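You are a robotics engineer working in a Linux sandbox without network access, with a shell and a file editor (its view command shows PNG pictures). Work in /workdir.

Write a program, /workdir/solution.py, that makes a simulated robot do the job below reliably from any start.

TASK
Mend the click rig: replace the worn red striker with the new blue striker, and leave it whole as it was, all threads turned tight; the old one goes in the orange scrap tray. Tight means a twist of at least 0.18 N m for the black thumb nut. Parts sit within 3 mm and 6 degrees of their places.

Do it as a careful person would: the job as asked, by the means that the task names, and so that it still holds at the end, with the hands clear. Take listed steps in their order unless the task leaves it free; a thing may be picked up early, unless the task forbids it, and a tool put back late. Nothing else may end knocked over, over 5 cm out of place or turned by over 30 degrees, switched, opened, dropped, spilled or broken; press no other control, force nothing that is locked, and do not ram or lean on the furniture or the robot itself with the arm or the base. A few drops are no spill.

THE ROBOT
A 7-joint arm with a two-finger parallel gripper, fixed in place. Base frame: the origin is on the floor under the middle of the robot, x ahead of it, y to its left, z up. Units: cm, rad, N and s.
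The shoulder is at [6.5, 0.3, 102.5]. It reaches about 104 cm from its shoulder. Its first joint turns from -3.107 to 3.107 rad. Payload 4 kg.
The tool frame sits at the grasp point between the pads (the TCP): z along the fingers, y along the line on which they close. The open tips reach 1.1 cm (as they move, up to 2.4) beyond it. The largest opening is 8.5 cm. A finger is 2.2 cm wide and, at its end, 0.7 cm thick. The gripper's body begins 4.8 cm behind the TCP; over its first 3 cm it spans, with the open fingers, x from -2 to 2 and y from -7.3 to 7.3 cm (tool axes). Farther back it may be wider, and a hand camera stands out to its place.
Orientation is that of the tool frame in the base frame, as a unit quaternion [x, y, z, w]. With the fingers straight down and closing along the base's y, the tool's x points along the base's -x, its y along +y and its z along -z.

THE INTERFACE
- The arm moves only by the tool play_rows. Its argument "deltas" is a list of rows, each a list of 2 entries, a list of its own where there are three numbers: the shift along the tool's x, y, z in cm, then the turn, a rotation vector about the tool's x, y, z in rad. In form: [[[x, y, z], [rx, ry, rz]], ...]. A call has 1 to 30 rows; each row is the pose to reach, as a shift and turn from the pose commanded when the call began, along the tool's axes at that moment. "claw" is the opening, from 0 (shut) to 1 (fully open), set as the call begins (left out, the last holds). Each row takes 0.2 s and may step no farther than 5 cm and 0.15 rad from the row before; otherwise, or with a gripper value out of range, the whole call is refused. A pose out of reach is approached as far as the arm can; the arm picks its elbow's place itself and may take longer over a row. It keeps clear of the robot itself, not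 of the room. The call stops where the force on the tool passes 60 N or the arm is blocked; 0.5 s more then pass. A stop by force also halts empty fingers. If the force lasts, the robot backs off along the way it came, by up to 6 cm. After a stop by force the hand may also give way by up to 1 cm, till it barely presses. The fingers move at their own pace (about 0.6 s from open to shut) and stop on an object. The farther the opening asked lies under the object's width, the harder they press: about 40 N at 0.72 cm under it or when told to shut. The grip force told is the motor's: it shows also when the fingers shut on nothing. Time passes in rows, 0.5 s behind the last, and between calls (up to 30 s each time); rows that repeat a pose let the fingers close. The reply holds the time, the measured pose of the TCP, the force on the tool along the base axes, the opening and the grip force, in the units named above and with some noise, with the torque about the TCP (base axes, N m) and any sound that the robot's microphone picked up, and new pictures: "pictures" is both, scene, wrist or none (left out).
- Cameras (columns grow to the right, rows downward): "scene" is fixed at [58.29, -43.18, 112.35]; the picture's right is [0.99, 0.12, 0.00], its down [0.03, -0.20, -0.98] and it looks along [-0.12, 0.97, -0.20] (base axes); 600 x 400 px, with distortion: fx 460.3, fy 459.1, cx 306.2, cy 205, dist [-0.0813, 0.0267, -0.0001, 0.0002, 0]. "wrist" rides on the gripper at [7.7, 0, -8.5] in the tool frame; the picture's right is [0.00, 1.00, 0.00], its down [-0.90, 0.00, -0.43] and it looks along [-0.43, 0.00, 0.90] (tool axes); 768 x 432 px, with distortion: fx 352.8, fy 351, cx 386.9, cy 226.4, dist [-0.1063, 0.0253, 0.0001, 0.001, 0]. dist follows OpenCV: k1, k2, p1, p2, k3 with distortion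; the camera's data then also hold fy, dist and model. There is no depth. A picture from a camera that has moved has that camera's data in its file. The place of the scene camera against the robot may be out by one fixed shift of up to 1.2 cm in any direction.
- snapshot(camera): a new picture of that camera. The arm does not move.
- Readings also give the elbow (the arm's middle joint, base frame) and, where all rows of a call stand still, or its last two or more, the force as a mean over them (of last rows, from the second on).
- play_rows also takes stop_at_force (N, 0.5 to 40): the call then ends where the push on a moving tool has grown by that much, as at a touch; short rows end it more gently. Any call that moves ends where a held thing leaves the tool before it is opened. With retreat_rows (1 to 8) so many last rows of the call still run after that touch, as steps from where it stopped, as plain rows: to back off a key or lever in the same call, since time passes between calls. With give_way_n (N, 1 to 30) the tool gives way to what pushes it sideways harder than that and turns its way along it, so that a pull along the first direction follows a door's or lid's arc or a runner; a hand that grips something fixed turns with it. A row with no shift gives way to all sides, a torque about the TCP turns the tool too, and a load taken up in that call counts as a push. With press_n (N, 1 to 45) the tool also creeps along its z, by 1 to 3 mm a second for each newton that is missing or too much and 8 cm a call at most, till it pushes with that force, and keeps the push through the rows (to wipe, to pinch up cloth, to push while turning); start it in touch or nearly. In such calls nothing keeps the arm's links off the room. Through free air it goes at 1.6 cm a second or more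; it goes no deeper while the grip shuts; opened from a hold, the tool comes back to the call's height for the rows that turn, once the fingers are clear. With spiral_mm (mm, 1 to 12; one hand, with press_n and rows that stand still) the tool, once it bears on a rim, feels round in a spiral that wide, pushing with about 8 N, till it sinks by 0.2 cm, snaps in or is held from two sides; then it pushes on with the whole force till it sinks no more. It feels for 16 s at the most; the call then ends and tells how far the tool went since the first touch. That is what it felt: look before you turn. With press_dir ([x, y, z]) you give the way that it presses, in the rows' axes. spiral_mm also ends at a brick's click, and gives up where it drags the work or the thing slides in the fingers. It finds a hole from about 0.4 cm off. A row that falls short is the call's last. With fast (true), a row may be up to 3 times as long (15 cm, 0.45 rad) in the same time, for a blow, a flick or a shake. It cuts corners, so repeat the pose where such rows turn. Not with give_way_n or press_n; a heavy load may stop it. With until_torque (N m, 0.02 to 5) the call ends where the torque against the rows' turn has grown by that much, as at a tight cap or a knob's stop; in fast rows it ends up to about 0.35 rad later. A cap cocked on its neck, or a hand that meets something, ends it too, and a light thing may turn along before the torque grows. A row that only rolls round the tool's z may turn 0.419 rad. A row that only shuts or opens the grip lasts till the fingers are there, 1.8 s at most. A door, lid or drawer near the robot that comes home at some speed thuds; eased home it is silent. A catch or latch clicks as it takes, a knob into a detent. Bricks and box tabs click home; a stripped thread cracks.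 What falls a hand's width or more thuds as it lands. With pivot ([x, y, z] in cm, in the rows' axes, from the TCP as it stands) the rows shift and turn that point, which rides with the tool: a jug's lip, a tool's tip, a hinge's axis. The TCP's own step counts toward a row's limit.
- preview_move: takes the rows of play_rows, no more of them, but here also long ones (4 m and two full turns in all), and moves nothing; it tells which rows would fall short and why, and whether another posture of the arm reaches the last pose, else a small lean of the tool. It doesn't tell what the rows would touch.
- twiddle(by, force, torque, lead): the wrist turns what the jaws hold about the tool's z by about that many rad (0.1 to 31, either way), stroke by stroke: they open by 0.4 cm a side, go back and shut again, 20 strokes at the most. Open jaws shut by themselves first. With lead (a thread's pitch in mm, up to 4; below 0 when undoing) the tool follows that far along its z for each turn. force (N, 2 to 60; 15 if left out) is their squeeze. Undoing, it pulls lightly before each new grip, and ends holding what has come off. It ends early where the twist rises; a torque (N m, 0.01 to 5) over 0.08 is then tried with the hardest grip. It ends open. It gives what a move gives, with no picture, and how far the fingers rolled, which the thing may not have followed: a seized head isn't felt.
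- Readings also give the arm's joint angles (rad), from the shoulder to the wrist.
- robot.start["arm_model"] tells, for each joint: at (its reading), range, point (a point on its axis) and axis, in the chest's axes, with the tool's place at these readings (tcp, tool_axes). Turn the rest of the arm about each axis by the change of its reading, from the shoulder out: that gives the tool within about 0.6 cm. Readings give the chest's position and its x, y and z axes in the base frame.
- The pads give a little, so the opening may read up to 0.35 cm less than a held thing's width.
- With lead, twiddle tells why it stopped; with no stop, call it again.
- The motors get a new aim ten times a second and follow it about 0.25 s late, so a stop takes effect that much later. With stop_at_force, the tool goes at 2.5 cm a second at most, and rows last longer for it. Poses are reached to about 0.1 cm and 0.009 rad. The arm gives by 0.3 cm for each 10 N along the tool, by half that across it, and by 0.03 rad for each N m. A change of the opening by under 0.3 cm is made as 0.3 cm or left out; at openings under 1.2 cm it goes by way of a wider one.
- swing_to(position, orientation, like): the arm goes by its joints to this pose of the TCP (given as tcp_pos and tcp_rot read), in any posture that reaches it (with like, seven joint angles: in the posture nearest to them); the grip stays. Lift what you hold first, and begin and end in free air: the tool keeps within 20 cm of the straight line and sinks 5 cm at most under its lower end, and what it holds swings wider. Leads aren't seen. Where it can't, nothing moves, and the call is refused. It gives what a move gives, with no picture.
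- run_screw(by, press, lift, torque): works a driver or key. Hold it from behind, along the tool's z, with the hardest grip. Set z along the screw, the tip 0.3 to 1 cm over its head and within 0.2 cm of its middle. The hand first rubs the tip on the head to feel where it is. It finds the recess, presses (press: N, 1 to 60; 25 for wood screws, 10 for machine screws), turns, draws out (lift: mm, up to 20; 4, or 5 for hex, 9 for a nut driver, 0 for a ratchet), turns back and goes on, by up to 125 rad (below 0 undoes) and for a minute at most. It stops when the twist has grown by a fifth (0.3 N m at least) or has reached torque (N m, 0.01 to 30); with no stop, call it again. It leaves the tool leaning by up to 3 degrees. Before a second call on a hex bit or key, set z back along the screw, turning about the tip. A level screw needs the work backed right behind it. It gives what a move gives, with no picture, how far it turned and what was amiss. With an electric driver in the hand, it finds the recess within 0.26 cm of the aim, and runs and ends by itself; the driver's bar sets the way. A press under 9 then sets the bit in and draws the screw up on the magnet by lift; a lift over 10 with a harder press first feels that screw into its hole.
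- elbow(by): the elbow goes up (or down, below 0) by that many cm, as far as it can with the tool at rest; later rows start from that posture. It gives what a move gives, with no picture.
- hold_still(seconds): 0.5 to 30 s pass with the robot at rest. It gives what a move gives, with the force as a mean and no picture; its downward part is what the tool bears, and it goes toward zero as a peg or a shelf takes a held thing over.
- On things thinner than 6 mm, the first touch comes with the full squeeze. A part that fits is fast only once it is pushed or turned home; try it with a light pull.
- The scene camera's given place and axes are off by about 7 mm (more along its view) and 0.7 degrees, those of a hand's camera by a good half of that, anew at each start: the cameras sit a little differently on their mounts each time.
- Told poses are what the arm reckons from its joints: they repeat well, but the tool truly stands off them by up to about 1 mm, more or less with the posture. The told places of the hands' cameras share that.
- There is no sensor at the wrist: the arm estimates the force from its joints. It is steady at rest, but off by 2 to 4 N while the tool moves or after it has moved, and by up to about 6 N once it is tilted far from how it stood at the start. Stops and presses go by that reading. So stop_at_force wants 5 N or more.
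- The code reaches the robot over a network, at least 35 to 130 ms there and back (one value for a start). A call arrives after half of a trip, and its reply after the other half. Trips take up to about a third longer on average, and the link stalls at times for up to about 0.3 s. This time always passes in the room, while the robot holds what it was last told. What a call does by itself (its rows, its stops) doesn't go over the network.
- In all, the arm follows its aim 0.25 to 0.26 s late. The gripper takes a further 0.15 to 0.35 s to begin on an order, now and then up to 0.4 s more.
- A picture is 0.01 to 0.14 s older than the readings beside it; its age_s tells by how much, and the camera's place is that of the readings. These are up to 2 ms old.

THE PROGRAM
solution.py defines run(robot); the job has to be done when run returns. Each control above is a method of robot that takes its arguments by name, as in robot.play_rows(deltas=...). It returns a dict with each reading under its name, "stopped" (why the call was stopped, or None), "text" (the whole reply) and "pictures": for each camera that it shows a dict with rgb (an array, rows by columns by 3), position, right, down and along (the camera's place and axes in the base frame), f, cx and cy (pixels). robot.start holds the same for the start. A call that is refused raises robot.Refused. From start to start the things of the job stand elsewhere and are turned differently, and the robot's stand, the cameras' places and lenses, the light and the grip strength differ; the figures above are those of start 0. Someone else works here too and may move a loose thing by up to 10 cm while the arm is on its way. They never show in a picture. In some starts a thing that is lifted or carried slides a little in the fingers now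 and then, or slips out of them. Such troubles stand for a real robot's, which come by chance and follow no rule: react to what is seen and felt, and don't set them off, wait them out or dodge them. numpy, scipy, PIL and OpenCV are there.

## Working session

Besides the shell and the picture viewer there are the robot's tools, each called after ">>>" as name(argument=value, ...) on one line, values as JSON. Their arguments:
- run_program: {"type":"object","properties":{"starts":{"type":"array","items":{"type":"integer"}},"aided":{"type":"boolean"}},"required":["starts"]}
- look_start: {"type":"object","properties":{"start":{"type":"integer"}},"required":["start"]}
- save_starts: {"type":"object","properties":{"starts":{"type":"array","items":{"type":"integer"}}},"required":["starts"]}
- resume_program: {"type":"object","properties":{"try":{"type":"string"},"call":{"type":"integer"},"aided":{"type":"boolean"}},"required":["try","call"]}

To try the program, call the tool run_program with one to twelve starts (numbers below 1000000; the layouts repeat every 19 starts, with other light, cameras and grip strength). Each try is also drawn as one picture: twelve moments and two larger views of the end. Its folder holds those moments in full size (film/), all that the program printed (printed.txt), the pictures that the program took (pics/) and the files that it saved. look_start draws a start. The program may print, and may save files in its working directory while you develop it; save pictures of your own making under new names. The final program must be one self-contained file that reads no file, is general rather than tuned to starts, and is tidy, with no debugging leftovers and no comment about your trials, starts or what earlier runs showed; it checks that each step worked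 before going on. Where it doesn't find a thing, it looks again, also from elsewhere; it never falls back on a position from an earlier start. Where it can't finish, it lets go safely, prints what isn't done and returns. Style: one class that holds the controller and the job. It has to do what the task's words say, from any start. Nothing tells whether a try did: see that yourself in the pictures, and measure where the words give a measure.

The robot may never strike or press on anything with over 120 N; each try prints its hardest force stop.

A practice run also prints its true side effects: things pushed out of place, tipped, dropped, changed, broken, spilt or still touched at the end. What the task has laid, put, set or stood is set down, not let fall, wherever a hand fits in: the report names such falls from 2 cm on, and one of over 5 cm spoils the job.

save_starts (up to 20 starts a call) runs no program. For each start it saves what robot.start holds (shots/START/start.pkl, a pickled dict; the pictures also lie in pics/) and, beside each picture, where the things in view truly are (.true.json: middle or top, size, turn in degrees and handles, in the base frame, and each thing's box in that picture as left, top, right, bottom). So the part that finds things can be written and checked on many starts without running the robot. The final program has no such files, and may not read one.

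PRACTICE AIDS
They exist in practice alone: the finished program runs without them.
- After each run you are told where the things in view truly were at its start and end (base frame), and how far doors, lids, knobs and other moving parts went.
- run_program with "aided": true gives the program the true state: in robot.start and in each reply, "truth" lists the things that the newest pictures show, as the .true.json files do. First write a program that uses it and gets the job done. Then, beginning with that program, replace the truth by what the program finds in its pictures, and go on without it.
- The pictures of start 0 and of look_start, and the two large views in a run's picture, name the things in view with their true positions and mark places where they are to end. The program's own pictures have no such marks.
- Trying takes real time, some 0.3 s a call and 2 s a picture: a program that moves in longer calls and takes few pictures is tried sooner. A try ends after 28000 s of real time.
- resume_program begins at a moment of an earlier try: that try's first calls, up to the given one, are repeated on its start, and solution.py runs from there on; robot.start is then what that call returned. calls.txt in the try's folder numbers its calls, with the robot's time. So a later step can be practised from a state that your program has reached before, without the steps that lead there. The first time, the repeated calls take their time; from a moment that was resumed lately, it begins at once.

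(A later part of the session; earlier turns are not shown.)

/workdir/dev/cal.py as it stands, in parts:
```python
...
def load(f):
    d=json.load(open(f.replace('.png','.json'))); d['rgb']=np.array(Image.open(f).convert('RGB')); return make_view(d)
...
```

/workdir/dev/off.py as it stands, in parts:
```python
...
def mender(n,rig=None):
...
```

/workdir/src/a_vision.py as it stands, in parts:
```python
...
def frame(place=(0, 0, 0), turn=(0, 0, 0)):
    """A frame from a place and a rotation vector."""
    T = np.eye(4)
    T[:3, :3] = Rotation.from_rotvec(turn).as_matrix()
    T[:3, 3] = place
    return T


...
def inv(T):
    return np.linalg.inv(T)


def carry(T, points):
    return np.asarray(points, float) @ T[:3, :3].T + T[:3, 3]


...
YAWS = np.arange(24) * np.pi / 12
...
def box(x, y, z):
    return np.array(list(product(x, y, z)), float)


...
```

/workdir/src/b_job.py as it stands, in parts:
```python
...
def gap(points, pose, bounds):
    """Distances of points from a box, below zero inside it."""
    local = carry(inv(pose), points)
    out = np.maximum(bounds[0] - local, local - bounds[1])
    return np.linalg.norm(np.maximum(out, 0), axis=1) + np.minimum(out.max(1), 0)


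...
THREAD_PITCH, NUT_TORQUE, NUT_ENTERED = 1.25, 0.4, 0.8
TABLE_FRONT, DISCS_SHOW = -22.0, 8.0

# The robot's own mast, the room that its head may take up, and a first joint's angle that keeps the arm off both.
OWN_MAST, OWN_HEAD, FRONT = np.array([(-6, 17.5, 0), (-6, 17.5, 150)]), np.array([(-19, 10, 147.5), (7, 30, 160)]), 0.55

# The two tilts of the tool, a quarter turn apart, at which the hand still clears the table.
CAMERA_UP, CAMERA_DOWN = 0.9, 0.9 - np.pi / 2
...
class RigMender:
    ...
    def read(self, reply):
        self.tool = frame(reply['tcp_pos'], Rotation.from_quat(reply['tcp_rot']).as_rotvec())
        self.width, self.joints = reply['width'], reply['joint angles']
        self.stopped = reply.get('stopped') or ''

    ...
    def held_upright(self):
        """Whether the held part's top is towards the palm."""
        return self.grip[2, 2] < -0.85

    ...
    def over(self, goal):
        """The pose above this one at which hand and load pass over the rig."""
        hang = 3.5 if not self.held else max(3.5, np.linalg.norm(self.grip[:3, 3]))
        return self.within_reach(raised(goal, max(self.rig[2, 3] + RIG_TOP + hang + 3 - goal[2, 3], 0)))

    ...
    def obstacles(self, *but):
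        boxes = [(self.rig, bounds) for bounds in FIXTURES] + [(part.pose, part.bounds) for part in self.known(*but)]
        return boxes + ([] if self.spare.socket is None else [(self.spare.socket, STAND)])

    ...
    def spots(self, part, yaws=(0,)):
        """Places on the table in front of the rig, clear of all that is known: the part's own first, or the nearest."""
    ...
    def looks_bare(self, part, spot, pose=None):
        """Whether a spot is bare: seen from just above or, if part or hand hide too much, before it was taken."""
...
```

```bash
cd /workdir && sed -n 540,1069p src/b_job.py
```

```text
    def marks(self, view, part, rest, size, height):
        """Place and heading of each patch of a part's colour and size at this height, or of its holes or coils."""
        if part is self.block:
            pairs = coil_pairs(view, height) if rest.kind == 'aside' else hole_pairs(view, height, 2 * STUD_X)
            return [span(pair)[:2] for pair in pairs]
        found = [span(on_level(view, patch, height)) for patch in colour_patches(view, part.colour)]
        return [(place, yaw) for place, yaw, length in found if 0.6 * size[0] < length < 1.5 * np.linalg.norm(size)]

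    def guesses(self, view, part, rest):
        """Rough stances for a part that rests this way: where it was last, and where the picture has marks of it."""
        was, last = (None, self.rig) if part.pose is None else resting(part, part.pose)
        body = next(solid for solid, colour in rest.shape if colour == part.colour)
        size = np.ptp(np.concatenate([solid for solid, _ in rest.shape]), axis=0)
        size[0], turn = np.ptp(body[:, 0]), heading(last)
        if part.long and rest is not part.rests[0] and was:
            yield last
        for pose, bounds, level in self.levels(part):
            level += {'standing': part.foot, 'propped': 0.5}.get(rest.kind, 0)
            stances = [frame((*last[:2, 3], level), (0, 0, turn))] if was is rest and not self.near_seat(part) else []
            for place, yaw in self.marks(view, part, rest, size, level + body[:, 2].mean()):
                yaws = [turn + wrap(yaw - turn, np.pi) if size[0] > 1.2 * size[1] else turn]
                stances += [frame(place, (0, 0, yaw)) @ frame(-body.mean(0))
                            for yaw in (yaw + YAWS[::3] if rest.kind == 'lying' else yaws)]
            for stance in stances:
                local = (inv(pose) @ stance)[:2, 3]
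                if np.all((local > bounds[0][:2]) & (local < bounds[1][:2])):
                    yield stance

    def is_other(self, part, pose):
        """Whether a look-alike of the part is known to be at this pose."""
        middle = frame(np.mean(part.bounds, axis=0))
        return any(other.colour == part.colour and apart(other.pose @ middle, pose @ middle) < 1.5
                   for other in self.known(part, self.tray))

    def sight(self, view, part):
        """A part's pose in this picture: on its seat, as it was last, or however else it is best borne out.

        A long part's outline is the same upside down, so it is taken to be the same way up as it was.
        """
        for height in np.arange(0, part.draw + 0.1, 0.8) if self.near_seat(part) else ():
            pose = self.on_seat(view, part, height)
            if pose is not None:
                return pose
        was, last = (part.rests[0], self.rig) if part.pose is None else resting(part, part.pose)
        rests = [rest for rest in part.rests if not part.long or rest.at[2, 2] * was.at[2, 2] > -0.5]
        best, most = None, -np.inf
        for rest in sorted(rests, key=lambda rest: rest is not was):
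            guesses = sorted(self.guesses(view, part, rest), key=lambda guess: round(apart(guess, last), 2))
            for k, guess in enumerate(guesses[:32 if rest.kind == 'lying' else 8]):
                expected, fallen = rest is was and k == 0, rest is not part.rests[0]
                least = (0.45 if expected else 0.7) if fallen else 0.6
                found = self.match(view, part, guess, rest.shape, rest.freedom, least)
                if not found or (fallen and found.count < 13):
                    continue
                pose = found.pose @ rest.at
                if self.is_other(part, pose):
                    continue
                if expected and found.match > 0.85:
                    return pose
                score = (2 * found.count - found.sought) * (0.7 if fallen and not expected else 1)
                if score > most:
                    best, most = pose, score
        return best

    def find(self, part):
        """Look for a part from above where it was last, then from all round the rig."""
        places = [(x, y) for y in (-17, -6, 6) for x in (-24, -8, 8, 24)]
        if part.pose is not None:
            x, y, _ = (inv(self.rig) @ part.pose)[:3, 3]
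            places = [(x + 2, y), (x + 9, y - 5)] + sorted(places, key=lambda p: np.hypot(p[0] - x, p[1] - y))
        for k, (x, y) in enumerate(places):
            if not self.cross_to(self.lookout(x, y, height=24 if k == 0 else 29)):
                continue
            if k > 0 and not self.held:
                self.jaws(FULL_OPENING)
            self.read(self.robot.hold_still(seconds=0.5))
            self.overview = self.look()
            pose = self.sight(self.overview, part)
            if pose is not None:
                part.pose = pose
                self.overview.hand += [carry(pose, solid) for solid, _ in part.shape]
                return
        raise RuntimeError(f'the {part.name} is nowhere to be seen')

    def tell_top(self):
        """Unless the coil block plainly stands upright, look at which of two opposite faces bears the discs."""
        def discs(pose):
            face = inv(self.rig) @ pose @ frame((0, 0, 10))
            yaw = np.arctan2(face[1, 2], face[0, 2]) if face[2, 2] < 0.5 else np.pi / 2
            if face[2, 2] < -0.5 or not self.cross_to(self.lookout(*face[:2, 3], yaw, 22.7)):
                return DISCS_SHOW
            self.read(self.robot.hold_still(seconds=0.5))
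            return disc_contrast(self.look(), pose)

        pose = self.block.pose
        if pose[2, 2] < 0.5 or disc_contrast(self.overview, pose) < DISCS_SHOW:
            self.block.pose = max(pose, pose @ FLIP, key=discs)

    def see_grip(self):
        """Measure how the held part lies in the fingers; False if the picture shows it nowhere near as thought."""
        part = self.held
        if endwise(self.grip) or (part.long and not self.held_upright()):
            return True
        view = self.look()
        pads = frame((0, 0, finger_reach(part.width) - PAD))
        squash = np.diag([1, min(self.width / part.width, 1) if part.squeeze else 1, 1, 1])
        start, shape = self.tool @ pads, placed(squash @ inv(pads) @ self.grip, part.shape)
        blockers = self.blockers(part, start, shape)

        def measure(guess, sink=0.3, tip=0.05):
            freedom = (0.3, 0.03, sink, 0, tip, 0.01 * part.long)
            return fit([view], guess, shape, freedom, blockers, reaches=(14, 7, 3, 2.5))

        found, slid = measure(start, 0, 0), measure(start)
        if found.sought < 12:
            return True
        corners = np.concatenate([solid for solid, _ in shape])
        differs = np.linalg.norm(carry(slid.pose, corners) - carry(found.pose, corners), axis=1).max() > 0.25
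        if (differs and found.sought > 25) or found.match < min(slid.match - 0.15, 0.7):
            found = slid
        if found.match < 0.6:
            found = max((measure(start @ frame((x, 0, z)) @ pitch(tip)) for x, z, tip in SLIDES), key=lambda f: f.match)
            if found.match < 0.7:
                return False
        self.grip = squared(part, inv(self.tool) @ found.pose @ inv(pads) @ self.grip)
        part.pose = self.tool @ self.grip
        return True

    def find_rig(self):
        """The rig's rough pose from the scene camera, or else from the hand's camera as the arm looks around."""
        found = spot_rig(make_view(self.robot.start['pictures']['scene']))
        for bearing in (0, 0.8, -0.8, 1.6, -1.6):
            if not found and self.swing(moved(spin(bearing) @ frame((45, 0, 10)) @ DOWN, self.shoulder)):
                scene = make_view(self.robot.snapshot(camera='scene')['pictures']['scene'])
                found = spot_rig(scene) or spot_rig(self.look())
        if not found:
            raise RuntimeError('the rig is nowhere to be seen')
        self.rig = found.pose

    def touch_bar(self):
        """How much higher the clamp bar's top is felt than it was seen."""
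        self.jaws(0)
        top, heights = self.rig @ frame((0, 0, BAR_TOP + finger_reach(0))) @ DOWN, []
        self.must_go(raised(top, 3))
        for _ in range(4):
            if self.feel(raised(top, -3), 5):
                heights.append(self.tool[2, 3] - top[2, 3])
            self.must_go(raised(self.aim, 0.8))
            if len(heights) > 1 and abs(heights[-1] - heights[-2]) < 0.06:
                return np.mean(heights[-2:])
        raise InterruptedError('the clamp bar cannot be felt')

    def survey(self):
        """Fix the rig's pose and the camera's seat on the hand, from all round and by a touch on the bar."""
        self.mount, views = np.eye(4), []
        self.leave_own_head()
        self.find_rig()
        self.face_front(self.posture(self.lookout(*SURVEY[0])))
        for place in SURVEY:
            if self.swing(self.lookout(*place)):
                self.read(self.robot.hold_still(seconds=0.5))
                views.append(self.look())
            if 0 < len(views) <= 2:
                found = fit(views[-1:], self.rig, RIG, (3, 3, 3, 0, 0, 0.1), reaches=(64, 32, 16, 8, 4))
                found = found if found.match > 0.62 else spot_rig(views[-1])
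                if not found and len(views) == 2:
                    raise InterruptedError('the rig cannot be made out from close by')
                self.rig = found.pose if found else self.rig
        mount_freedom = (1, 1, 1, 0.02, 0.02, 0.02)
        found = fit(views, self.rig, RIG, (1, 1, 1, 0, 0, 0.05), (), mount_freedom, (48, 24, 12, 6, 3))
        if len(views) < 5 or found.match < 0.7:
            raise InterruptedError('the pictures of the rig do not agree')
        self.rig = found.pose
        error = self.touch_bar()
        self.rig = raised(self.rig, error)
        self.mount = inv(views[0].told) @ raised(views[0].told @ found.mount, error)
        for view in views:
            view.eye = view.told @ self.mount
        found = fit(views, self.rig, RIG, (1, 1, 0, 0, 0, 0.05), (), mount_freedom, (6, 3, 2.5))
        self.rig, self.mount = found.pose, self.mount @ found.mount
        for view in views:
            view.eye = view.told @ self.mount
        self.take_stock(views)

    def take_stock(self, views):
        """Note the places of the upper parts, and find the tray and the spare striker."""
        for part, place, spot in ((self.nuts[0], (-STUD_X, 0, NUT_Z), (-24, -11.5)),
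                                  (self.nuts[1], (STUD_X, 0, NUT_Z), (18, -11.5)),
                                  (self.bar, (0, 0, BAR_Z), (0, -18.5)), (self.block, (0, 0, BLOCK_Z), (0, -11.5))):
            part.pose = part.home = self.rig @ frame(place)
            part.spot = spot
        self.spare.foot = SPARE_Z
        for part in (self.tray, self.spare):
            part.pose = next((pose for pose in (self.sight(view, part) for view in views) if pose is not None), None)
            self.find(part)
        self.spare.socket = self.spare.pose

    def tell_strikers(self):
        """See which of the two strikers is the red one."""
        for y in (-10, -16, -6):
            self.travel(self.lookout(2, y))
            view = self.look()
            red = likeness(view.rgb, 'red')
            bodies = [carry(self.rig, drum(0.6, (STRIKER_Z + 2.4, STRIKER_Z + 5), x)) for x in (-STRIKER_X, STRIKER_X)]
            left, right = (red[covered(view, [body], 0)].mean() for body in bodies)
            if abs(left - right) > 0.2:
                break
        else:
            raise RuntimeError('no red striker is to be seen in the rig')
        side = -STRIKER_X if left > right else STRIKER_X
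        for part, x, z in ((self.worn, side, STRIKER_Z), (self.buffer, side, BUFFER_Z),
                           (self.good, -side, STRIKER_Z), (self.good_buffer, -side, BUFFER_Z)):
            part.pose = part.home = self.rig @ frame((x, 0, z))
        self.spare.home = self.worn.socket = self.worn.home
        self.buffer.spot = self.worn.spot = self.spare.spot = (-15, -11.5)

    def confirm(self, part):
        """Make sure that a part just let go sits in its place, if need be by a second look from higher up."""
        if self.on_seat(self.look(), part) is not part.home:
            self.find(part)
            if part.pose is not part.home:
                raise InterruptedError(f'the {part.name} does not sit right')
        part.pose = part.home

    def in_tray(self):
        """Whether the red striker is seen to lie in the tray."""
        self.find(self.tray)
        view = self.look()
        for patch in colour_patches(view, 'red'):
            middle, _, length = span(on_level(view, patch, self.rig[2, 3] + TRAY_FLOOR + 0.8))
            if length > 2 and gap(middle[None], self.tray.pose, self.tray.bounds)[0] < -0.3:
                return True
        return False

    # ------------------------------------------------------------ handling

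    def reach_for(self, part):
        """Bring the open jaws around a part, after a last look from close by."""
        for _ in range(4):
            goal = self.plan_grip(part, part.pose)
            if goal is None:
                raise InterruptedError(f'there is no room to take the {part.name}')
            self.jaws(jaws_around(part, inv(goal) @ part.pose))
            self.travel(raised(goal, part.hover))
            pose = self.sight(self.look(), part)
            if pose is None:
                raise InterruptedError(f'the {part.name} is no longer where it was seen')
            shift, part.pose = pose @ inv(part.pose), pose
            if apart(shift @ goal, goal) < 0.6 and np.linalg.norm(rotvec(shift)) < 0.15:
                goal = shift @ goal
                self.must_go(raised(goal, part.hover - 0.8), step=0.4, rest=0)
                if not self.line(goal, step=0.4, rest=2, stop_at_force=10) and apart(self.tool, goal) > 0.3:
                    raise InterruptedError(f'the fingers met something beside the {part.name}')
                return
        raise InterruptedError(f'the {part.name} does not keep still')

    def unscrew(self, nut):
        """Turn the nut between the jaws until it is off its thread and held; one that sits high may just lift off."""
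        if nut.pose[2, 3] - nut.home[2, 3] > NUT_ENTERED - 0.3:
            self.jaws(0)
            if not self.feel(raised(self.aim, 0.8), step=0.1):
                return
        options = {}
        for _ in range(7):
            self.twiddle(-31, **options)
            if 'come off' in self.stopped:
                return
            options = {'torque': 1.0} if self.stopped else {}

    def pick(self, part):
        """Take a part that has just been found, a nut off its thread, and draw it clear."""
        self.reach_for(part)
        grip, seated = inv(self.tool) @ part.pose, self.near_seat(part)
        if part.foot and part.pose[2, 2] > 0.9 and not seated:
            part.socket, seated = part.pose, True
        if part.shape is NUT and seated:
            self.unscrew(part)
        else:
            self.jaws(part.squeeze)
        if not -0.6 < self.width - breadth(part, grip) < 0.3:
            self.jaws(jaws_around(part, grip))
            raise InterruptedError(f'the fingers missed the {part.name}')
        self.held, self.grip = part, squared(part, grip)
        part.pose = self.tool @ self.grip
        if part.long and not seated and not self.see_grip():
            self.held = None
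            raise InterruptedError(f'the {part.name} is not between the fingers as it should be')
        self.must_go(raised(self.aim, part.draw + 1 if seated else 1), step=0.3, rest=0, stop_at_force=20)

    def release(self):
        part, self.held = self.held, None
        self.jaws(jaws_around(part, self.grip))
        self.must_go(raised(self.aim, part.hover), step=0.8)

    def spots(self, part, yaws=(0,)):
        """Places on the table in front of the rig, clear of all that is known: the part's own first, or the nearest."""
        low, high = part.bounds
        plan = box(np.linspace(low[0], high[0], 9), (low[1], high[1]), [0.5])
        boxes = self.obstacles(part)[1:]
        near = part.spot if self.held_upright() else ((inv(self.rig) @ part.pose)[0, 3], -11.5)
        for x, y, yaw in sorted(product(range(-24, 25, 3), (-11.5, -15, -18.5), yaws),
                                key=lambda p: np.hypot(p[0] - near[0], p[1] - near[1])):
            pose = frame((x, y, 0), (0, 0, yaw))
            room = min(gap(carry(self.rig @ pose, plan), *entry).min() for entry in boxes)
            if room > 3.5 and carry(pose, plan)[:, 1].min() > TABLE_FRONT:
                yield self.rig @ pose

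    def looks_bare(self, part, spot, pose=None):
        """Whether a spot is bare: seen from just above or, if part or hand hide too much, before it was taken."""
        low, high = part.bounds
        patch = carry(spot, box(np.arange(low[0] - 1.5, high[0] + 1.5, 0.3),
                                np.arange(low[1] - 2, high[1] + 2, 0.3), [0]))
        if part.long or not self.held_upright():
            return is_bare(self.overview, patch, [])
        self.travel(raised(pose, 3.5) @ inv(self.grip))
        return is_bare(self.look(), patch, [carry(part.pose, solid) for solid, _ in part.shape])

    def free_place(self, part):
        """A pose on the table for the held part, as upright as the grip allows; if possible bare, and by a low way."""
        for rest in part.rests if part.socket is None else part.rests[1:]:
            poses = []
            for spot in self.spots(part):
                pose = self.plan_place(part, spot, rest) if len(poses) < 12 else None
                if pose is not None:
                    poses.append(pose)
                    if self.low_way(raised(pose, 3.5) @ inv(self.grip)) and self.looks_bare(part, spot, pose):
                        return pose
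            if poses:
                return poses[0]
        raise InterruptedError(f'there is no free place for the {part.name}')

    def set_down(self, part, pose):
        """Lower the held part by feel to this pose on the table."""
        self.travel(raised(pose, 3.5) @ inv(self.grip))
        self.see_grip()
        self.must_go(raised(pose, 1.5) @ inv(self.grip), step=0.4, rest=0, stop_at_force=10)
        if not self.feel(raised(pose, -1.5) @ inv(self.grip)):
            raise InterruptedError(f'the table is not felt under the {part.name}')
        part.pose = pose

    def tip_over(self, part):
        """Set a long part on an edge, just past its balance, and let it settle a quarter turn nearer to upright."""
        corners = carry(self.grip, box(*np.transpose(part.bounds)))
        across, deep = np.ptp(corners[:, 1:], axis=0)
        side, lean = -np.sign(self.grip[1, 2]) if endwise(self.grip) else 1, np.arctan2(across, deep) + 0.13
        edge = frame((corners[:, 0].mean(), side * across / 2, corners[:, 2].max()))
        options = []
        for spot in self.spots(part, YAWS):
            goal = spot @ DOWN @ frame((0, -side * deep / 2, 0)) @ roll(side * lean) @ inv(edge)
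            cost = self.twist(goal) + apart(goal, self.aim) / 20 + (0 if self.looks_bare(part, spot) else 2)
            options.append((cost, goal, across + 0.6))
        goal = self.handiest(self.ranked(options, self.obstacles(part), 3.5), 3.5, 20)
        if goal is None:
            raise InterruptedError(f'there is no room to turn the {part.name} over')
        self.set_down(part, goal @ self.grip)
        self.held, part.pose = None, goal @ edge @ roll(side * (np.pi / 2 - lean)) @ inv(edge) @ self.grip
        self.jaws(across + 0.6)
        self.must_go(self.aim @ frame((0, 0, -5)), step=0.4)

    def park(self, part):
        """Set the held part down in its socket, or on the table."""
        if part.long and not self.held_upright():
            return self.tip_over(part)
        if part.socket is not None and self.plan_place(part, part.socket, part.rests[0]) is not None:
            self.seat(part, part.socket, part.draw)
        else:
            self.set_down(part, self.free_place(part))
        self.release()

    def seat(self, part, place, depth):
        """Lower the held part into or onto its seat; where it meets a rim, lift it a little and try close by.

        The last rim of a long part is the step on the studs. A harder push is only given well below that.
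        """
        pose = self.plan_place(part, place, part.rests[0])
        if pose is None:
            raise InterruptedError(f'there is no room to seat the {part.name}')
        rim = self.rig[2, 3] + BAR_TOP - pose[2, 3] if part.long else depth
        slack, start = min(0.45 * rim, 1.0), depth + 0.6

        def height():
            return part.pose[2, 3] - pose[2, 3]

        self.travel(raised(pose, depth + 2.5) @ inv(self.grip))
        for shift in PROBES:
            if not self.see_grip():
                raise InterruptedError(f'the {part.name} has shifted in the fingers')
            goal = moved(pose, shift) @ inv(self.grip)
            self.line(raised(goal, start), step=0.4, rest=2, stop_at_force=10)
            self.feel(raised(goal, -0.7), step=0.1)
            if 0.3 < height() < rim - 0.6:
                self.feel(raised(goal, -0.7), 12)
            if height() < slack and self.see_grip() and -0.45 < height() < slack:
                return
            if height() < 0:
                break
            start = max(height(), rim) + 0.4
            self.must_go(raised(self.aim, start - height()), step=0.4, rest=0)
        raise InterruptedError(f'the {part.name} would not go on its seat')

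    def regroup(self):
        """Get the hand empty and clear."""
        if self.held:
            try:
                self.line(raised(self.aim, 2), step=0.5, stop_at_force=20)
                self.park(self.held)
            except InterruptedError as trouble:
                print(f'while setting down: {trouble}')
        if not self.held:
            self.jaws(max(self.width, 3.4))
            self.line(raised(self.aim, 2), step=0.5, stop_at_force=20)

    def attempt(self, step, *arguments):
        """Do a step, starting it anew after a slip, a miss or a part that has been moved."""
        for _ in range(6):
            try:
                return step(*arguments)
            except InterruptedError as trouble:
                print(f'trying again: {trouble}')
                self.regroup()
        raise RuntimeError('the same step went wrong again and again')

    # ------------------------------------------------------------ the job

    def take(self, part):
        if self.held is not part:
            self.find(part)
            if part is self.block and not self.near_seat(part):
                self.tell_top()
            self.pick(part)

    def fetch(self, part, upright=True):
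        """Take a part across its sides and, if so asked, upright: it is then stood up, a quarter turn at a time."""
        for _ in range(6):
            self.take(part)
            if self.held_upright() if upright else not endwise(self.grip):
                return
            self.park(part)
        raise InterruptedError(f'the {part.name} cannot be stood up')

    def take_off(self, part):
        self.take(part)
        self.park(part)

    def put_on(self, part):
        self.fetch(part)
        self.seat(part, part.home, part.draw)
        self.release()
        self.confirm(part)

    def screw_on(self, nut):
        """Start a nut on its stud and turn it until the twist holds, with the fingers no longer rolling."""
        self.fetch(nut)
        self.seat(nut, raised(nut.home, NUT_ENTERED), nut.draw - NUT_ENTERED)
        self.held = None
        for _ in range(7):
            if self.twiddle(31, torque=NUT_TORQUE) < 0.3 and 'torque asked' in self.stopped:
                break
        else:
            raise InterruptedError(f'the {nut.name} does not tighten')
        self.must_go(raised(self.aim, 3.5), step=0.8)
        self.confirm(nut)

    def lay_in_tray(self):
        """Lower the held striker until it touches the tray's floor; tell whether the tray was still there."""
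        self.see_grip()
        goal = next((goal for goal in self.plan_scrap() if self.glide(raised(goal, 4)) or self.cross_to(goal)), None)
        if goal is None:
            raise InterruptedError('there is no room to reach into the tray')
        self.must_go(raised(goal, 4), step=2.0)
        found = self.match(self.look(), self.tray, self.tray.pose, TRAY, self.tray.rests[0].freedom)
        if not found or apart(found.pose, self.tray.pose) > 0.8:
            self.find(self.tray)
            return False
        self.must_go(raised(goal, 1.5), step=0.4, rest=0, stop_at_force=10)
        self.feel(raised(goal, -0.3), 5)
        return True

    def scrap(self, striker):
        """Lay the striker in the tray, unless it has come to lie there at an earlier attempt."""
        if self.held or not self.in_tray():
            self.fetch(striker, upright=False)
            if not any(self.lay_in_tray() for _ in range(4)):
                raise InterruptedError('the tray does not keep still')
            self.release()
            if not self.in_tray():
                raise InterruptedError('the worn striker is not in the tray')
        striker.pose = None

    def steps(self):
        """The job, step by step: (words, method, arguments)."""
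        upper = self.nuts + [self.bar, self.block]
        return ([('find the rig, the tray and the new striker', self.survey, ())]
                + [(f'take off the {part.name}', self.take_off, (part,)) for part in upper]
                + [('tell the worn striker from the good one', self.tell_strikers, ()),
                   ('take off the buffer', self.take_off, (self.buffer,)),
                   ('lay the worn striker in the tray', self.scrap, (self.worn,))]
                + [(f'put on the {part.name}', self.put_on, (part,))
                   for part in (self.spare, self.buffer, self.block, self.bar)]
                + [(f'tighten the {nut.name}', self.screw_on, (nut,)) for nut in self.nuts])

    def withdraw(self):
        """End with the hand empty and well above the rig; a part that cannot be parked is set down by feel."""
        try:
            if self.held:
                self.regroup()
            if self.held:
                self.cross_to(self.lookout(*self.held.spot))
                self.feel(raised(self.aim, self.rig[2, 3] - self.aim[2, 3]), 8, step=0.5)
                self.release()
            if self.rig is not None:
                self.cross_to(self.lookout(0, -10, height=28))
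        except (InterruptedError, RuntimeError) as trouble:
            print(f'could not withdraw: {trouble}')

    def mend(self):
        left = self.steps()
        try:
            while left:
                self.attempt(left[0][1], *left[0][2])
                left.pop(0)
        except (RuntimeError, self.robot.Refused) as trouble:
            print(f'stopped: {trouble}. Not done: ' + '; '.join(words for words, _, _ in left))
        self.withdraw()
        if not left:
            print('the rig is mended and the worn striker lies in the tray')


def run(robot):
    RigMender(robot).mend()
```

```bash
cd /workdir && cat src/c_dev.py dev/build.sh dev/mk.sh dev/off.py dev/t15.py dev/pblock.py dev/x4.py dev/drops.py
```

```text
import pickle, time, traceback
np.set_printoptions(precision=2, suppress=True, linewidth=200)
TRACE = open('trace.txt', 'w')
def T(*a): print(*a, file=TRACE, flush=True)
class Spy:
    def __init__(s, robot):
        s._r = robot; s.start = robot.start; s.Refused = robot.Refused; s.log = [('start', {}, robot.start)]; s.m = None; s.states = []; s.truth = robot.start.get('truth', [])
    def __getattr__(s, name):
        def call(**kw):
            try: r = getattr(s._r, name)(**kw)
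            except s.Refused as e:
                T(f'!!! refused {name}: {str(e)[:150]}'); raise
            if name == 'preview_move':
                s.log.append((name, kw, {**s.log[-1][2], **r})); T(f'[{len(s.log) - 1}] preview {len(kw["deltas"])} {r["text"][:170]}'); return r
            s.log.append((name, kw, r)); n = len(s.log) - 1; m = s.m
            if name == 'snapshot':
                s.truth = r.get('truth', []); T(f'[{n}] snap {kw["camera"]}'); return r
            if m.rig is not None:
                tool = inv(m.rig) @ frame(r['tcp_pos'], Rotation.from_quat(r['tcp_rot']).as_rotvec())
                opts = ' '.join(f'{k}={v:.2f}' for k, v in kw.items() if isinstance(v, (int, float)))
                more = [l for l in r['text'].split('\n') if l.split(':')[0] not in ('time', 'tcp_pos', 'tcp_rot', 'force', 'mean force', 'torque', 'width', 'finger_force', 'elbow', 'chest position', 'chest axes', 'joint angles', 'strokes', "joints allow a turn about the tool's z of")]
                more = ' | '.join(more).replace(": the force on the tool changed by as much as was asked; the commanded pose now lies on the row's line, as far along as the tool got", ' TOUCH')
                T(f"[{n}] {name[:5]} t={r['time']} {tool[:3, 3]} y{np.degrees(heading(tool)):.1f} w={r['width']} Fz={r['force'][2]} {opts} {more[:260]}")
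            return r
        return call
def truth_near(spy, pose, part):
    mid = carry(pose, (0, 0, {'black': 0.78}.get(part.colour, part.bounds[1][2] / 2)))
    c = [(np.linalg.norm(np.array(t['centre']) - mid), k) for k, t in enumerate(spy.truth) if 'centre' in t and part.name.split()[-1] in t['name']]
    if not c: return ''
    t = spy.truth[min(c)[1]]
    return f"err {spy.m.rig[:3, :3].T @ (mid - t['centre'])} tilt {t.get('tilt')}"
_fit = fit
def fit(views, *a, **k):
    f = _fit(views, *a, **k); T(f'      fit m{f.match:.2f} n{f.count}'); return f
def instrument(spy, m):
    def wrap_(name, after=None):
        f = getattr(m, name)
        def g(*a):
            if after is None: T(f'--- {name} {getattr(a[0], "name", "") if a else ""}')
            try: r = f(*a)
            except InterruptedError as e:
                if after is None: T(f'!!! {name}: {e}')
                raise
            if after: after(r, *a)
            return r
        setattr(m, name, g)
    for n in ('find', 'pick', 'park', 'seat', 'confirm', 'regroup', 'release'): wrap_(n)
    loc = lambda P: f'{(inv(m.rig) @ P)[:3, 3]} y{np.degrees(heading(inv(m.rig) @ P)):.1f}'
    wrap_('sight', lambda r, v, p, *a: T(f'    sight {p.name}', None if r is None else resting(p, r)[0].kind + ' ' + loc(resting(p, r)[1]) + f' up{r[2, 2]:.3f} ' + truth_near(spy, r, p)))
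    wrap_('on_seat', lambda r, v, p, *a: T(f'    on_seat {p.name}', None if r is None else loc(r) + ' ' + truth_near(spy, r, p)))
    def sg(r):
        d = lambda G: f'{G[:3, 3]} p{np.degrees(np.arctan2(-G[0, 2], -G[2, 2])):.1f}'
        T('    grip', r, d(m.grip), truth_near(spy, m.tool @ m.grip, m.held))
    wrap_('see_grip', sg)
    at_ = m.attempt
    def attempt(step, *a):
        k = len(spy.states); T(f'=== step {k} {step.__name__} {a[0].name if a else ""} call {len(spy.log) - 1}')
        spy.states.append((len(spy.log) - 1, pickle.dumps({k: v for k, v in vars(m).items() if k != 'robot' and not callable(v)})))
        return at_(step, *a)
    m.attempt = attempt
    def sv(r):
        T('RIG', np.round(m.rig[:3, 3], 3).tolist(), np.degrees(heading(m.rig)).round(3), 'mount', m.mount[:3, 3], rotvec(m.mount) * 1000)
        spy.cal = (m.rig, m.mount)
    wrap_('survey', sv)
AFTER = lambda m: None
_Mender, _run = RigMender, run
def run(robot):
    global RigMender
    spy = Spy(robot); spy.cal = None
    def make(r):
        spy.m = _Mender(r); instrument(spy, spy.m); return spy.m
    RigMender = make
    try: _run(spy); AFTER(spy.m)
    except Exception:
        T(traceback.format_exc()); raise
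    finally:
        pickle.dump((spy.log, spy.cal), open('log.pkl', 'wb')); pickle.dump(spy.states, open('states.pkl', 'wb'))
#!/bin/bash
cd /workdir
if [ "$1" = final ]; then cat src/a_vision.py src/b_job.py > solution.py; else cat src/a_vision.py src/b_job.py src/c_dev.py $2 > solution.py; fi
python3 -m py_compile solution.py && wc -l solution.py
#!/bin/bash
cd /workdir; cat src/a_vision.py src/b_job.py > /tmp/S.py; python3 -m py_compile /tmp/S.py; awk 'length>120{print FILENAME": "FNR}' src/a_vision.py src/b_job.py
import sys, pickle, json, glob, time; sys.path[:0]=['/tmp','/workdir/dev']
from S import *
np.set_printoptions(precision=2,suppress=True,linewidth=200)
def rig_of(n):
    t=json.load(open(glob.glob(f'/workdir/shots/{n}/pics/*scene.true.json')[0])); t=t if isinstance(t,list) else t['things']
    bar=next(x for x in t if 'clamp bar' in x['name']); return frame((*bar['centre'][:2],75),(0,0,np.radians(bar['yaw'])))
def mender(n,rig=None):
    s=pickle.load(open(f'/workdir/shots/{n}/start.pkl','rb'))
    m=RigMender(SimpleNamespace(start=s,preview_move=lambda deltas:{})); m.rig=rig_of(n) if rig is None else rig
    for part, place, spot in ((m.nuts[0], (-STUD_X, 0, NUT_Z), (-24, -11.5)),(m.nuts[1], (STUD_X, 0, NUT_Z), (18, -11.5)),(m.bar, (0, 0, BAR_Z), (0, -18.5)), (m.block, (0, 0, BLOCK_Z), (0, -11.5))):
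        part.home=m.rig@frame(place); part.spot=spot; part.pose=m.rig@frame((*spot,0))
    for part, x, z in ((m.spare,-1.6,STRIKER_Z),(m.buffer,-1.6,BUFFER_Z),(m.good,1.6,STRIKER_Z),(m.good_buffer,1.6,BUFFER_Z)):
        part.pose=part.home=m.rig@frame((x,0,z))
    m.buffer.spot=m.worn.spot=m.spare.spot=(-15,-11.5); m.spare.foot=SPARE_Z
    m.tray.pose=m.rig@frame((-26,4,0)); m.spare.socket=m.rig@frame((22,4,SPARE_Z)); m.worn.socket=m.worn.home=m.spare.home
    return m
from off import *
for n in (0,1,3,4,10,12,14,16,17):
  for kind in (2,3):
    for flip in (0,np.pi):
      m=mender(n); b=m.block; rest=b.rests[kind]
      b.pose=m.rig@frame((0,-12,0),(0,0,-0.28+flip))@rest.at
      g=m.plan_grip(b,b.pose)
      if g is None: print(n,rest.kind,'no grip'); continue
      m.held=b; m.grip=squared(b,inv(g)@b.pose); assert np.allclose(m.grip,inv(g)@b.pose,atol=1e-6)
      m.aim=m.tool=raised(g,1); m.joints=m.posture(m.aim); m.width=breadth(b,m.grip); b.pose=m.tool@m.grip
      m.looks_bare=lambda *a: True
      got={}
      m.set_down=lambda part,pose: got.update(goal=pose@inv(m.grip)); m.jaws=lambda w:0; m.must_go=lambda *a,**k:0
      t=time.time()
      try:
        m.tip_over(b); G=inv(m.rig)@got['goal']; r,st=resting(b,b.pose); st=inv(m.rig)@st
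        print(n,rest.kind,'->',r.kind,st[:3,3].round(1),round(np.degrees(heading(st))),'tool z',G[:3,2],'turn',round(np.linalg.norm(rotvec(inv(m.aim)@got['goal'])),1),m.posture(got['goal']),round(time.time()-t,1))
      except InterruptedError as e: print(n,rest.kind,e,round(time.time()-t,1))

def run(robot):
    import pickle
    if 'chest axes' not in robot.start or 'tcp_pos' not in robot.start: robot.start.update(robot.hold_still(seconds=0.5))
    print(sorted(robot.start))
    robot.start.setdefault('arm_model', ARM)
    m = RigMender(robot); m.rig, m.mount = RIG0, MOUNT0
    m.jaws(8.5); out = []
    for x, y, yaw, h in ((2, -12, 0, 24), (0, -12, np.pi / 2, 24), (0, -18, np.pi / 2, 22), (0, -12, -np.pi / 2, 22), (0, -20, -np.pi / 2, 20), (2, -24, 0, 18), (2, -2, 0, 22)):
        if m.cross_to(m.lookout(x, y, yaw, h)):
            m.travel(m.lookout(x, y, yaw, h)); r = robot.snapshot(camera='wrist'); out.append((r, m.tool, m.width))
        else: print('no', x, y, yaw)
    pickle.dump(out, open('views.pkl', 'wb'))

_instrument = instrument
def instrument(spy, m):
    _instrument(spy, m)
    rng = np.random.default_rng(int(spy.start['pictures']['scene']['rgb'].astype(np.int64).sum()))
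    steps = rng.choice([1, 2, 3, 4, 6, 7, 8, 9, 10, 11, 12, 13], 3, replace=False, p=np.array([2, 2, 1, 2, 2, 2, 3, 2, 1, 2, 1, 1]) / 21)
    left = {int(k): rng.uniform(3, 45) for k in steps}; T('DROPS', left)
    def hook(name):
        f = getattr(m, name)
        def g(goal, *a, **k):
            step = len(spy.states) - 1
            if m.held is not None and step in left:
                d = apart(goal, m.aim)
                if d > left[step]:
                    way = inv(m.aim) @ goal; share = left.pop(step) / d
                    f(m.aim @ frame(way[:3, 3] * share, rotvec(way) * share), *a, **k)
                    T('>>> DROP', m.held.name, (inv(m.rig) @ m.held.pose)[:3, 3])
                    spy.play_rows(deltas=[[[0, 0, 0], [0, 0, 0]]], claw=(m.width + 0.5) / 8.5)
                    m.jaws(0)
                else:
                    left[step] -= d
            return f(goal, *a, **k)
        setattr(m, name, g)
    hook('line'); hook('swing')
import sys,re,glob
for f in sorted(glob.glob(f'/workdir/runs/{sys.argv[1]}_start*/trace.txt')):
    L=open(f).read().split('\n'); print('##',f.split('/')[-2]); on=False; snap=None; seen=[]; none=0
    for l in L:
        m=re.match(r'\[(\d+)\] snap',l)
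        if m: snap=m[1]
        if l.startswith('>>> DROP') or ('slipped' in l and not on): on=True; n=0; print(re.sub(' +',' ',l)); continue
        if l.startswith('=== step'): on=False
        if on and 'sight' in l and 'tray' not in l:
            if l.endswith('None'): none+=1; first=snap if none==1 else first; continue
            n+=1
            if n<=int(sys.argv[2]): print('  ',(f'({none} None from {first})' if none else ''),snap,re.sub(' +',' ',re.sub(r'.*?(standing|lying|upturned)',r'\1',l)))
            none=0
    if none: print('  ',none,'None from',first)
```

View /workdir/start0/pics/000_scene.png

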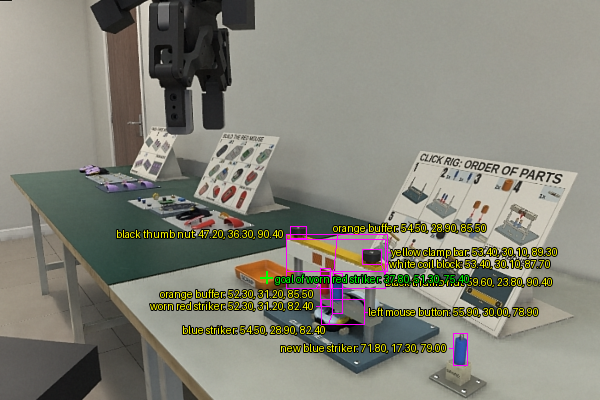

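```bash
cd /workdir && dev/mk.sh && cd dev && time python3 t15.py; cat arm.txt | head -c 2500; ls ../runs | tail -30
```

```text
0 aside there is no room to turn the coil block over 0.5
0 aside there is no room to turn the coil block over 0.5
0 upturned there is no room to turn the coil block over 0.6
0 upturned there is no room to turn the coil block over 0.6
1 aside there is no room to turn the coil block over 0.6
1 aside there is no room to turn the coil block over 0.6
1 upturned -> aside [  3.  -11.5   0. ] 180 tool z [-0.    0.85 -0.52] turn 1.1 [-1.25  1.   -0.    2.38 -2.02  1.11  1.82] 0.6
1 upturned -> aside [  3.  -11.5   0. ] -180 tool z [ 0.    0.85 -0.52] turn 1.1 [-1.25  1.   -0.    2.38 -2.02  1.11  1.82] 0.6
3 aside there is no room to turn the coil block over 0.6
3 aside there is no room to turn the coil block over 0.6
3 upturned -> aside [  0.  -11.5   0. ] 180 tool z [-0.    0.85 -0.52] turn 1.1 [-0.89  0.99 -0.    2.31 -2.31  1.12  1.71] 0.6
3 upturned -> aside [  0.  -11.5   0. ] -180 tool z [ 0.    0.85 -0.52] turn 1.1 [-0.89  0.99 -0.    2.31 -2.31  1.12  1.71] 0.6
4 aside there is no room to turn the coil block over 0.6
4 aside there is no room to turn the coil block over 0.6
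4 upturned -> aside [  3.  -11.5   0. ] -180 tool z [ 0.    0.85 -0.52] turn 1.1 [ 0.66  0.98 -0.    2.24 -2.27  1.07  1.64] 0.6
4 upturned -> aside [  3.  -11.5   0. ] -180 tool z [ 0.    0.85 -0.52] turn 1.1 [ 0.66  0.98  0.    2.24 -2.27  1.07  1.64] 0.6
10 aside there is no room to turn the coil block over 0.5
10 aside there is no room to turn the coil block over 0.5
10 upturned there is no room to turn the coil block over 0.5
10 upturned there is no room to turn the coil block over 0.5
12 aside there is no room to turn the coil block over 0.5
12 aside there is no room to turn the coil block over 0.5
12 upturned there is no room to turn the coil block over 0.5
12 upturned there is no room to turn the coil block over 0.5
14 aside there is no room to turn the coil block over 0.6
14 aside there is no room to turn the coil block over 0.6
14 upturned there is no room to turn the coil block over 0.6
14 upturned there is no room to turn the coil block over 0.6
16 aside there is no room to turn the coil block over 0.6
16 aside there is no room to turn the coil block over 0.6
16 upturned -> aside [  3.  -11.5   0. ] -180 tool z [ 0.    0.85 -0.52] turn 1.1 [-1.68  0.98  0.    2.22 -2.27  1.06  1.62] 0.6
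16 upturned -> aside [  3.  -11.5   0. ] -180 tool z [ 0.    0.85 -0.52] turn 1.1 [-1.68  0.98  0.    2.22 -2.27  1.06  1.62] 0.6
17 aside there is no room to turn the coil block over 0.6
17 aside there is no room to turn the coil block over 0.6
17 upturned -> aside [  3.  -11.5   0. ] 180 tool z [-0.    0.85 -0.52] turn 1.1 [-0.14  0.98  0.    2.18 -2.23  1.03  1.59] 0.6
17 upturned -> aside [  3.  -11.5   0. ] -180 tool z [ 0.    0.85 -0.52] turn 1.1 [-0.14  0.98  0.    2.18 -2.23  1.03  1.59] 0.6
ARM={'at': [1.4865, 0.49794, -1.00234, 1.34879, 0.41452, 1.51372, 0.68626], 'range': [[-3.05433, 3.05433], [-2.19911, 2.19911], [-3.05433, 3.05433], [0.03491, 2.53073], [-3.05433, 3.05433], [-2.04204, 2.04204], [-3.05433, 3.05433]], 'point': [[6.0, 0.0, -12.84], [6.54, -0.05, 0.0], [8.02, 9.91, 18.48], [8.48, 19.48, 37.22], [-7.98, 32.25, 36.29], [-16.16, 38.95, 35.68], [-16.17, 38.93, 18.93]], 'axis': [[0.0, 0.0, 1.0], [-0.9964, 0.0842, 0.0], [-0.0402, -0.4759, -0.8786], [-0.5988, -0.6924, 0.4025], [0.7714, -0.6338, 0.0573], [-0.6348, -0.7727, 0.0005], [0.0001, 0.0005, 1.0]], 'slides': [False, False, False, False, False, False, False], 'tcp': [-16.18, 38.92, 4.73], 'tool_axes': [[-1.0, 0.0015, 0.0001], [0.0015, 1.0, -0.0005], [-0.0001, -0.0005, -1.0]]}
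032_start1107
032_start1120
032_start607
033_start700
033_start701
033_start702
033_start703
033_start704
033_start705
033_start706
033_start707
033_start708
033_start709
033_start710
033_start711
034_start18
034_start4
035_start702
035_start800
035_start801
035_start802
035_start803
035_start804
035_start805
035_start806
035_start807
035_start808
035_start809
035_start816
036_start803
real	0m22.443s
user	0m22.550s
sys	0m0.056s
```

```bash
cd /workdir/dev && cat > t16.py <<'E'
from off import *
for n in range(19):
    t=json.load(open(glob.glob(f'/workdir/shots/{n}/pics/*scene.true.json')[0])); t=t if isinstance(t,list) else t['things']
    m=mender(n); R=inv(m.rig)
    print(n,'shoulder',carry(R,m.shoulder).round(0),[(x['name'][-12:],carry(R,x['centre'])[:2].round(0).tolist()) for x in t if 'centre' in x and (np.hypot(*carry(R,x['centre'])[:2])>13)])
E
python3 t16.py
```

```text
0 shoulder [-12. -54.  27.] [('blue striker', [22.0, 4.0])]
1 shoulder [-21. -48.  27.] [('blue striker', [22.0, 4.0])]
2 shoulder [-12. -54.  27.] [('blue striker', [22.0, 4.0])]
3 shoulder [-22. -57.  27.] [('blue striker', [22.0, 4.0])]
4 shoulder [-20. -60.  27.] [('blue striker', [22.0, 4.0])]
5 shoulder [-20. -59.  27.] [('blue striker', [22.0, 4.0]), ('e scrap tray', [-26.0, 4.0])]
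6 shoulder [-12. -55.  27.] [('blue striker', [22.0, 4.0]), ('e scrap tray', [-26.0, 4.0])]
7 shoulder [-12. -55.  27.] [('blue striker', [22.0, 4.0])]
8 shoulder [-12. -54.  27.] [('blue striker', [22.0, 4.0])]
9 shoulder [-12. -55.  27.] [('blue striker', [22.0, 4.0]), ('e scrap tray', [-26.0, 4.0])]
10 shoulder [  3. -59.  27.] [('blue striker', [22.0, 4.0])]
11 shoulder [-12. -55.  27.] [('blue striker', [22.0, 4.0])]
12 shoulder [ -7. -55.  27.] [('blue striker', [22.0, 4.0])]
13 shoulder [-12. -55.  27.] [('blue striker', [22.0, 4.0])]
14 shoulder [-11. -48.  27.] [('blue striker', [22.0, 4.0])]
15 shoulder [-12. -54.  27.] [('blue striker', [22.0, 4.0])]
16 shoulder [-20. -59.  27.] [('blue striker', [22.0, 4.0])]
17 shoulder [-22. -59.  27.] [('blue striker', [22.0, 4.0])]
18 shoulder [-20. -59.  27.] [('blue striker', [22.0, 4.0])]
```

```bash
cd /workdir && python3 - <<'E'
import re
p='src/b_job.py'; s=open(p).read()
old=s[s.index("    def spots(self, part, yaws=(0,)):"):s.index("    def looks_bare(")]
new='''    def spots(self, part, grid=FRONT_ROWS, margin=3.5):
        """Places on the table, of a grid's x, y and yaw, clear of all that is known: the part's own first, or the nearest."""
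        low, high = part.bounds
        plan = box(np.linspace(low[0], high[0], 9), (low[1], high[1]), [0.5])
        boxes = self.obstacles(part)[1:]
        near = part.spot if self.held_upright() else ((inv(self.rig) @ part.pose)[0, 3], -11.5)
        for x, y, yaw in sorted(product(*grid), key=lambda p: np.hypot(p[0] - near[0], p[1] - near[1])):
            pose = frame((x, y, 0), (0, 0, yaw))
            points = carry(self.rig @ pose, plan)
            if carry(pose, plan)[:, 1].min() > TABLE_FRONT and all(gap(points, *b).min() > margin for b in boxes):
                yield self.rig @ pose

'''
s=s.replace(old,new)
s=s.replace("for spot in self.spots(part, YAWS):","for spot in self.spots(part, ALL_ROUND, 2.0):")
s=s.replace("TABLE_FRONT, DISCS_SHOW = -22.0, 8.0\n","""TABLE_FRONT, DISCS_SHOW = -22.0, 8.0

# Where parts may be put, as x, y and yaw in the rig's frame: to wait, and to be turned over.
FRONT_ROWS = range(-24, 25, 3), (-11.5, -15, -18.5), (0,)
ALL_ROUND = range(-32, 33, 2), np.arange(-18.5, 6, 1.75), YAWS
""")
open(p,'w').write(s)
E
dev/mk.sh; cd dev; time python3 t15.py
```

```text
src/b_job.py: 839
0 aside -> standing [-16.   -9.8  -0. ] -90 tool z [-0.73  0.   -0.69] turn 1.5 [ 0.36  0.91  0.    1.77 -0.86  1.07 -2.05] 2.2
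0 aside -> standing [ 24.  -16.8   0. ] -180 tool z [ 0.    0.73 -0.69] turn 0.9 [-0.41  0.85 -0.    1.99 -1.64  0.75  1.15] 2.7
0 upturned -> aside [ 24.  -16.8   0. ] 180 tool z [-0.    0.85 -0.52] turn 1.1 [-0.52  0.99  0.    2.01 -1.75  0.99  1.4 ] 3.7
0 upturned -> aside [ 24.  -16.8   0. ] -180 tool z [ 0.    0.85 -0.52] turn 1.1 [-0.52  0.99  0.    2.01 -1.75  0.99  1.4 ] 2.5
1 aside -> standing [-16. -15.   0.] 15 tool z [ 0.19 -0.7  -0.69] turn 1.0 [-0.03  1.02  0.    1.43  0.21  1.48 -1.39] 2.0
1 aside -> standing [ 24.  -16.7  -0. ] -180 tool z [-0.    0.73 -0.69] turn 0.9 [-1.4   0.92  0.    1.74 -1.28  0.84  0.91] 2.9
1 upturned -> aside [ 2.  -9.8  0. ] 180 tool z [-0.    0.85 -0.52] turn 1.1 [-1.17  1.    0.    2.39 -2.09  1.13  1.83] 1.9
1 upturned -> aside [ 2.  -9.8  0. ] -180 tool z [ 0.    0.85 -0.52] turn 1.1 [-1.17  1.   -0.    2.39 -2.09  1.13  1.83] 1.9
3 aside -> standing [-16.   -9.7   0. ] -90 tool z [-0.73  0.   -0.69] turn 1.5 [-0.56  1.    0.    1.5  -0.71  1.25 -2.14] 2.1
3 aside -> standing [-14. -15.  -0.] -150 tool z [-0.36  0.63 -0.69] turn 1.1 [-0.72  0.81 -0.    2.29 -1.86  0.8   1.52] 2.5
3 upturned -> aside [ 2.  -9.8  0. ] 180 tool z [-0.    0.85 -0.52] turn 1.1 [-0.89  0.98 -0.    2.23 -2.28  1.06  1.63] 1.9
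3 upturned -> aside [ 2.  -9.8  0. ] -180 tool z [ 0.    0.85 -0.52] turn 1.1 [-0.89  0.98 -0.    2.23 -2.28  1.06  1.63] 1.9
4 aside -> standing [-16.   -9.8   0. ] -90 tool z [-0.73  0.   -0.69] turn 1.5 [ 1.04  1.    0.    1.48 -0.72  1.24 -2.16] 2.2
4 aside -> standing [-14. -15.  -0.] -150 tool z [-0.36  0.63 -0.69] turn 1.1 [ 0.9   0.81  0.    2.29 -1.9   0.8   1.51] 2.6
4 upturned -> aside [  4.  -11.5   0. ] -180 tool z [ 0.    0.85 -0.52] turn 1.1 [ 0.65  0.98 -0.    2.22 -2.24  1.05  1.62] 2.2
4 upturned -> aside [  4.  -11.5   0. ] -180 tool z [ 0.    0.85 -0.52] turn 1.1 [ 0.65  0.98 -0.    2.22 -2.24  1.05  1.62] 2.2
10 aside -> standing [-16.   -9.8  -0. ] -90 tool z [-0.73  0.   -0.69] turn 1.5 [ 0.69  0.92  0.    1.74 -1.09  0.96 -2.18] 2.0
10 aside -> standing [-16.   -9.8   0. ] 90 tool z [ 0.73 -0.   -0.69] turn 1.5 [1.5  1.16 0.   1.06 0.58 1.54 2.22] 2.6
10 upturned -> aside [ 24.  -16.8   0. ] 180 tool z [-0.    0.85 -0.52] turn 1.1 [-0.2   1.   -0.    2.38 -2.26  1.16  1.79] 2.6
10 upturned -> aside [ 24.  -16.8   0. ] -180 tool z [ 0.    0.85 -0.52] turn 1.1 [-0.2   1.    0.    2.38 -2.26  1.16  1.79] 2.5
12 aside -> standing [-16.   -9.8  -0. ] -90 tool z [-0.73  0.   -0.69] turn 1.5 [ 0.46  0.89 -0.    1.84 -0.95  1.   -2.04] 2.1
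12 aside -> standing [ 24.  -16.7   0. ] -180 tool z [ 0.    0.73 -0.69] turn 0.9 [-0.36  0.82 -0.    2.14 -1.82  0.75  1.33] 2.8
12 upturned -> aside [ 24.  -16.8   0. ] 180 tool z [-0.    0.85 -0.52] turn 1.1 [-0.48  0.98 -0.    2.16 -1.88  1.02  1.57] 3.2
12 upturned -> aside [ 24.  -16.8   0. ] -180 tool z [ 0.    0.85 -0.52] turn 1.1 [-0.48  0.98  0.    2.16 -1.88  1.02  1.57] 2.8
14 aside -> standing [-16. -15.   0.] 15 tool z [ 0.19 -0.7  -0.69] turn 1.0 [ 0.15  1.03 -0.    1.41  0.08  1.52 -1.5 ] 2.0
14 aside -> standing [ 24.  -16.8  -0. ] -180 tool z [-0.    0.73 -0.69] turn 0.9 [-1.36  0.83 -0.    2.08 -1.56  0.79  1.25] 2.9
14 upturned -> aside [ 24.  -16.8   0. ] 180 tool z [-0.    0.85 -0.52] turn 1.1 [-1.47  0.98  0.    2.08 -1.61  1.01  1.47] 2.9
14 upturned -> aside [ 24.  -16.8   0. ] -180 tool z [ 0.    0.85 -0.52] turn 1.1 [-1.47  0.98  0.    2.08 -1.61  1.01  1.47] 2.7
16 aside -> standing [-16.   -9.7   0. ] -90 tool z [-0.73  0.   -0.69] turn 1.5 [-1.31  1.02  0.    1.45 -0.72  1.26 -2.18] 2.8
16 aside -> standing [-14. -15.   0.] -150 tool z [-0.36  0.63 -0.69] turn 1.1 [-1.45  0.81 -0.    2.27 -1.89  0.79  1.48] 3.4
16 upturned -> aside [  4.  -11.5   0. ] -180 tool z [ 0.    0.85 -0.52] turn 1.1 [-1.7   0.98 -0.    2.2  -2.25  1.04  1.6 ] 2.7
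16 upturned -> aside [  4.  -11.5   0. ] -180 tool z [ 0.    0.85 -0.52] turn 1.1 [-1.7   0.98 -0.    2.2  -2.25  1.04  1.6 ] 2.7
17 aside -> standing [-16.   -9.8  -0. ] -90 tool z [-0.73  0.   -0.69] turn 1.5 [ 0.23  1.03  0.    1.41 -0.7   1.29 -2.18] 2.6
17 aside -> standing [-14. -15.  -0.] -150 tool z [-0.36  0.63 -0.69] turn 1.1 [ 0.09  0.81 -0.    2.23 -1.83  0.78  1.44] 4.1
17 upturned -> aside [ 4.  -9.8  0. ] 180 tool z [-0.    0.85 -0.52] turn 1.1 [-0.11  0.98  0.    2.13 -2.22  0.99  1.53] 3.3
17 upturned -> aside [ 4.  -9.8  0. ] -180 tool z [ 0.    0.85 -0.52] turn 1.1 [-0.11  0.98  0.    2.13 -2.22  0.99  1.53] 3.4
real	1m35.726s
user	1m35.610s
sys	0m0.060s
```

```bash
cd /workdir && ls runs/035_start803 runs/036_start803 runs/035_start803/film | head -60; ls runs/036_start803/pics | head -30; cat dev/cal803.txt
```

```text
runs/035_start803:
calls.txt
film
film.png
pics
printed.txt
solution.py

runs/035_start803/film:
00_0s.png
01_26s.png
02_43s.png
03_62s.png
04_81s.png
05_216s.png
06_317s.png
07_453s.png
08_580s.png
09_684s.png
10_758s.png
11_852s.png

runs/036_start803:
calls.txt
film
film.png
pics
printed.txt
solution.py
views.pkl
271_wrist.json
271_wrist.png
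275_wrist.json
275_wrist.png
279_wrist.json
279_wrist.png
285_wrist.json
285_wrist.png
290_wrist.json
290_wrist.png
295_wrist.json
295_wrist.png
300_wrist.json
300_wrist.png
RIG0=np.array([[0.9999997780004835, 0.0006663324874799644, 0.0, 26.434338656566208], [-0.0006663324874799644, 0.9999997780004835, 0.0, 58.99476908660506], [0.0, 0.0, 1.0, 75.0], [0.0, 0.0, 0.0, 1.0]]); MOUNT0=np.array([[0.9999720778245726, 0.0032949431838447236, 0.006707228982367796, 0.016109867087588832], [-0.003288043014330473, 0.9999940540542434, -0.001039533210062823, -0.1641304160330732], [-0.0067106143044129655, 0.0010174505266331798, 0.999976965959758, -0.30920533802700567], [0.0, 0.0, 0.0, 1.0]])
```

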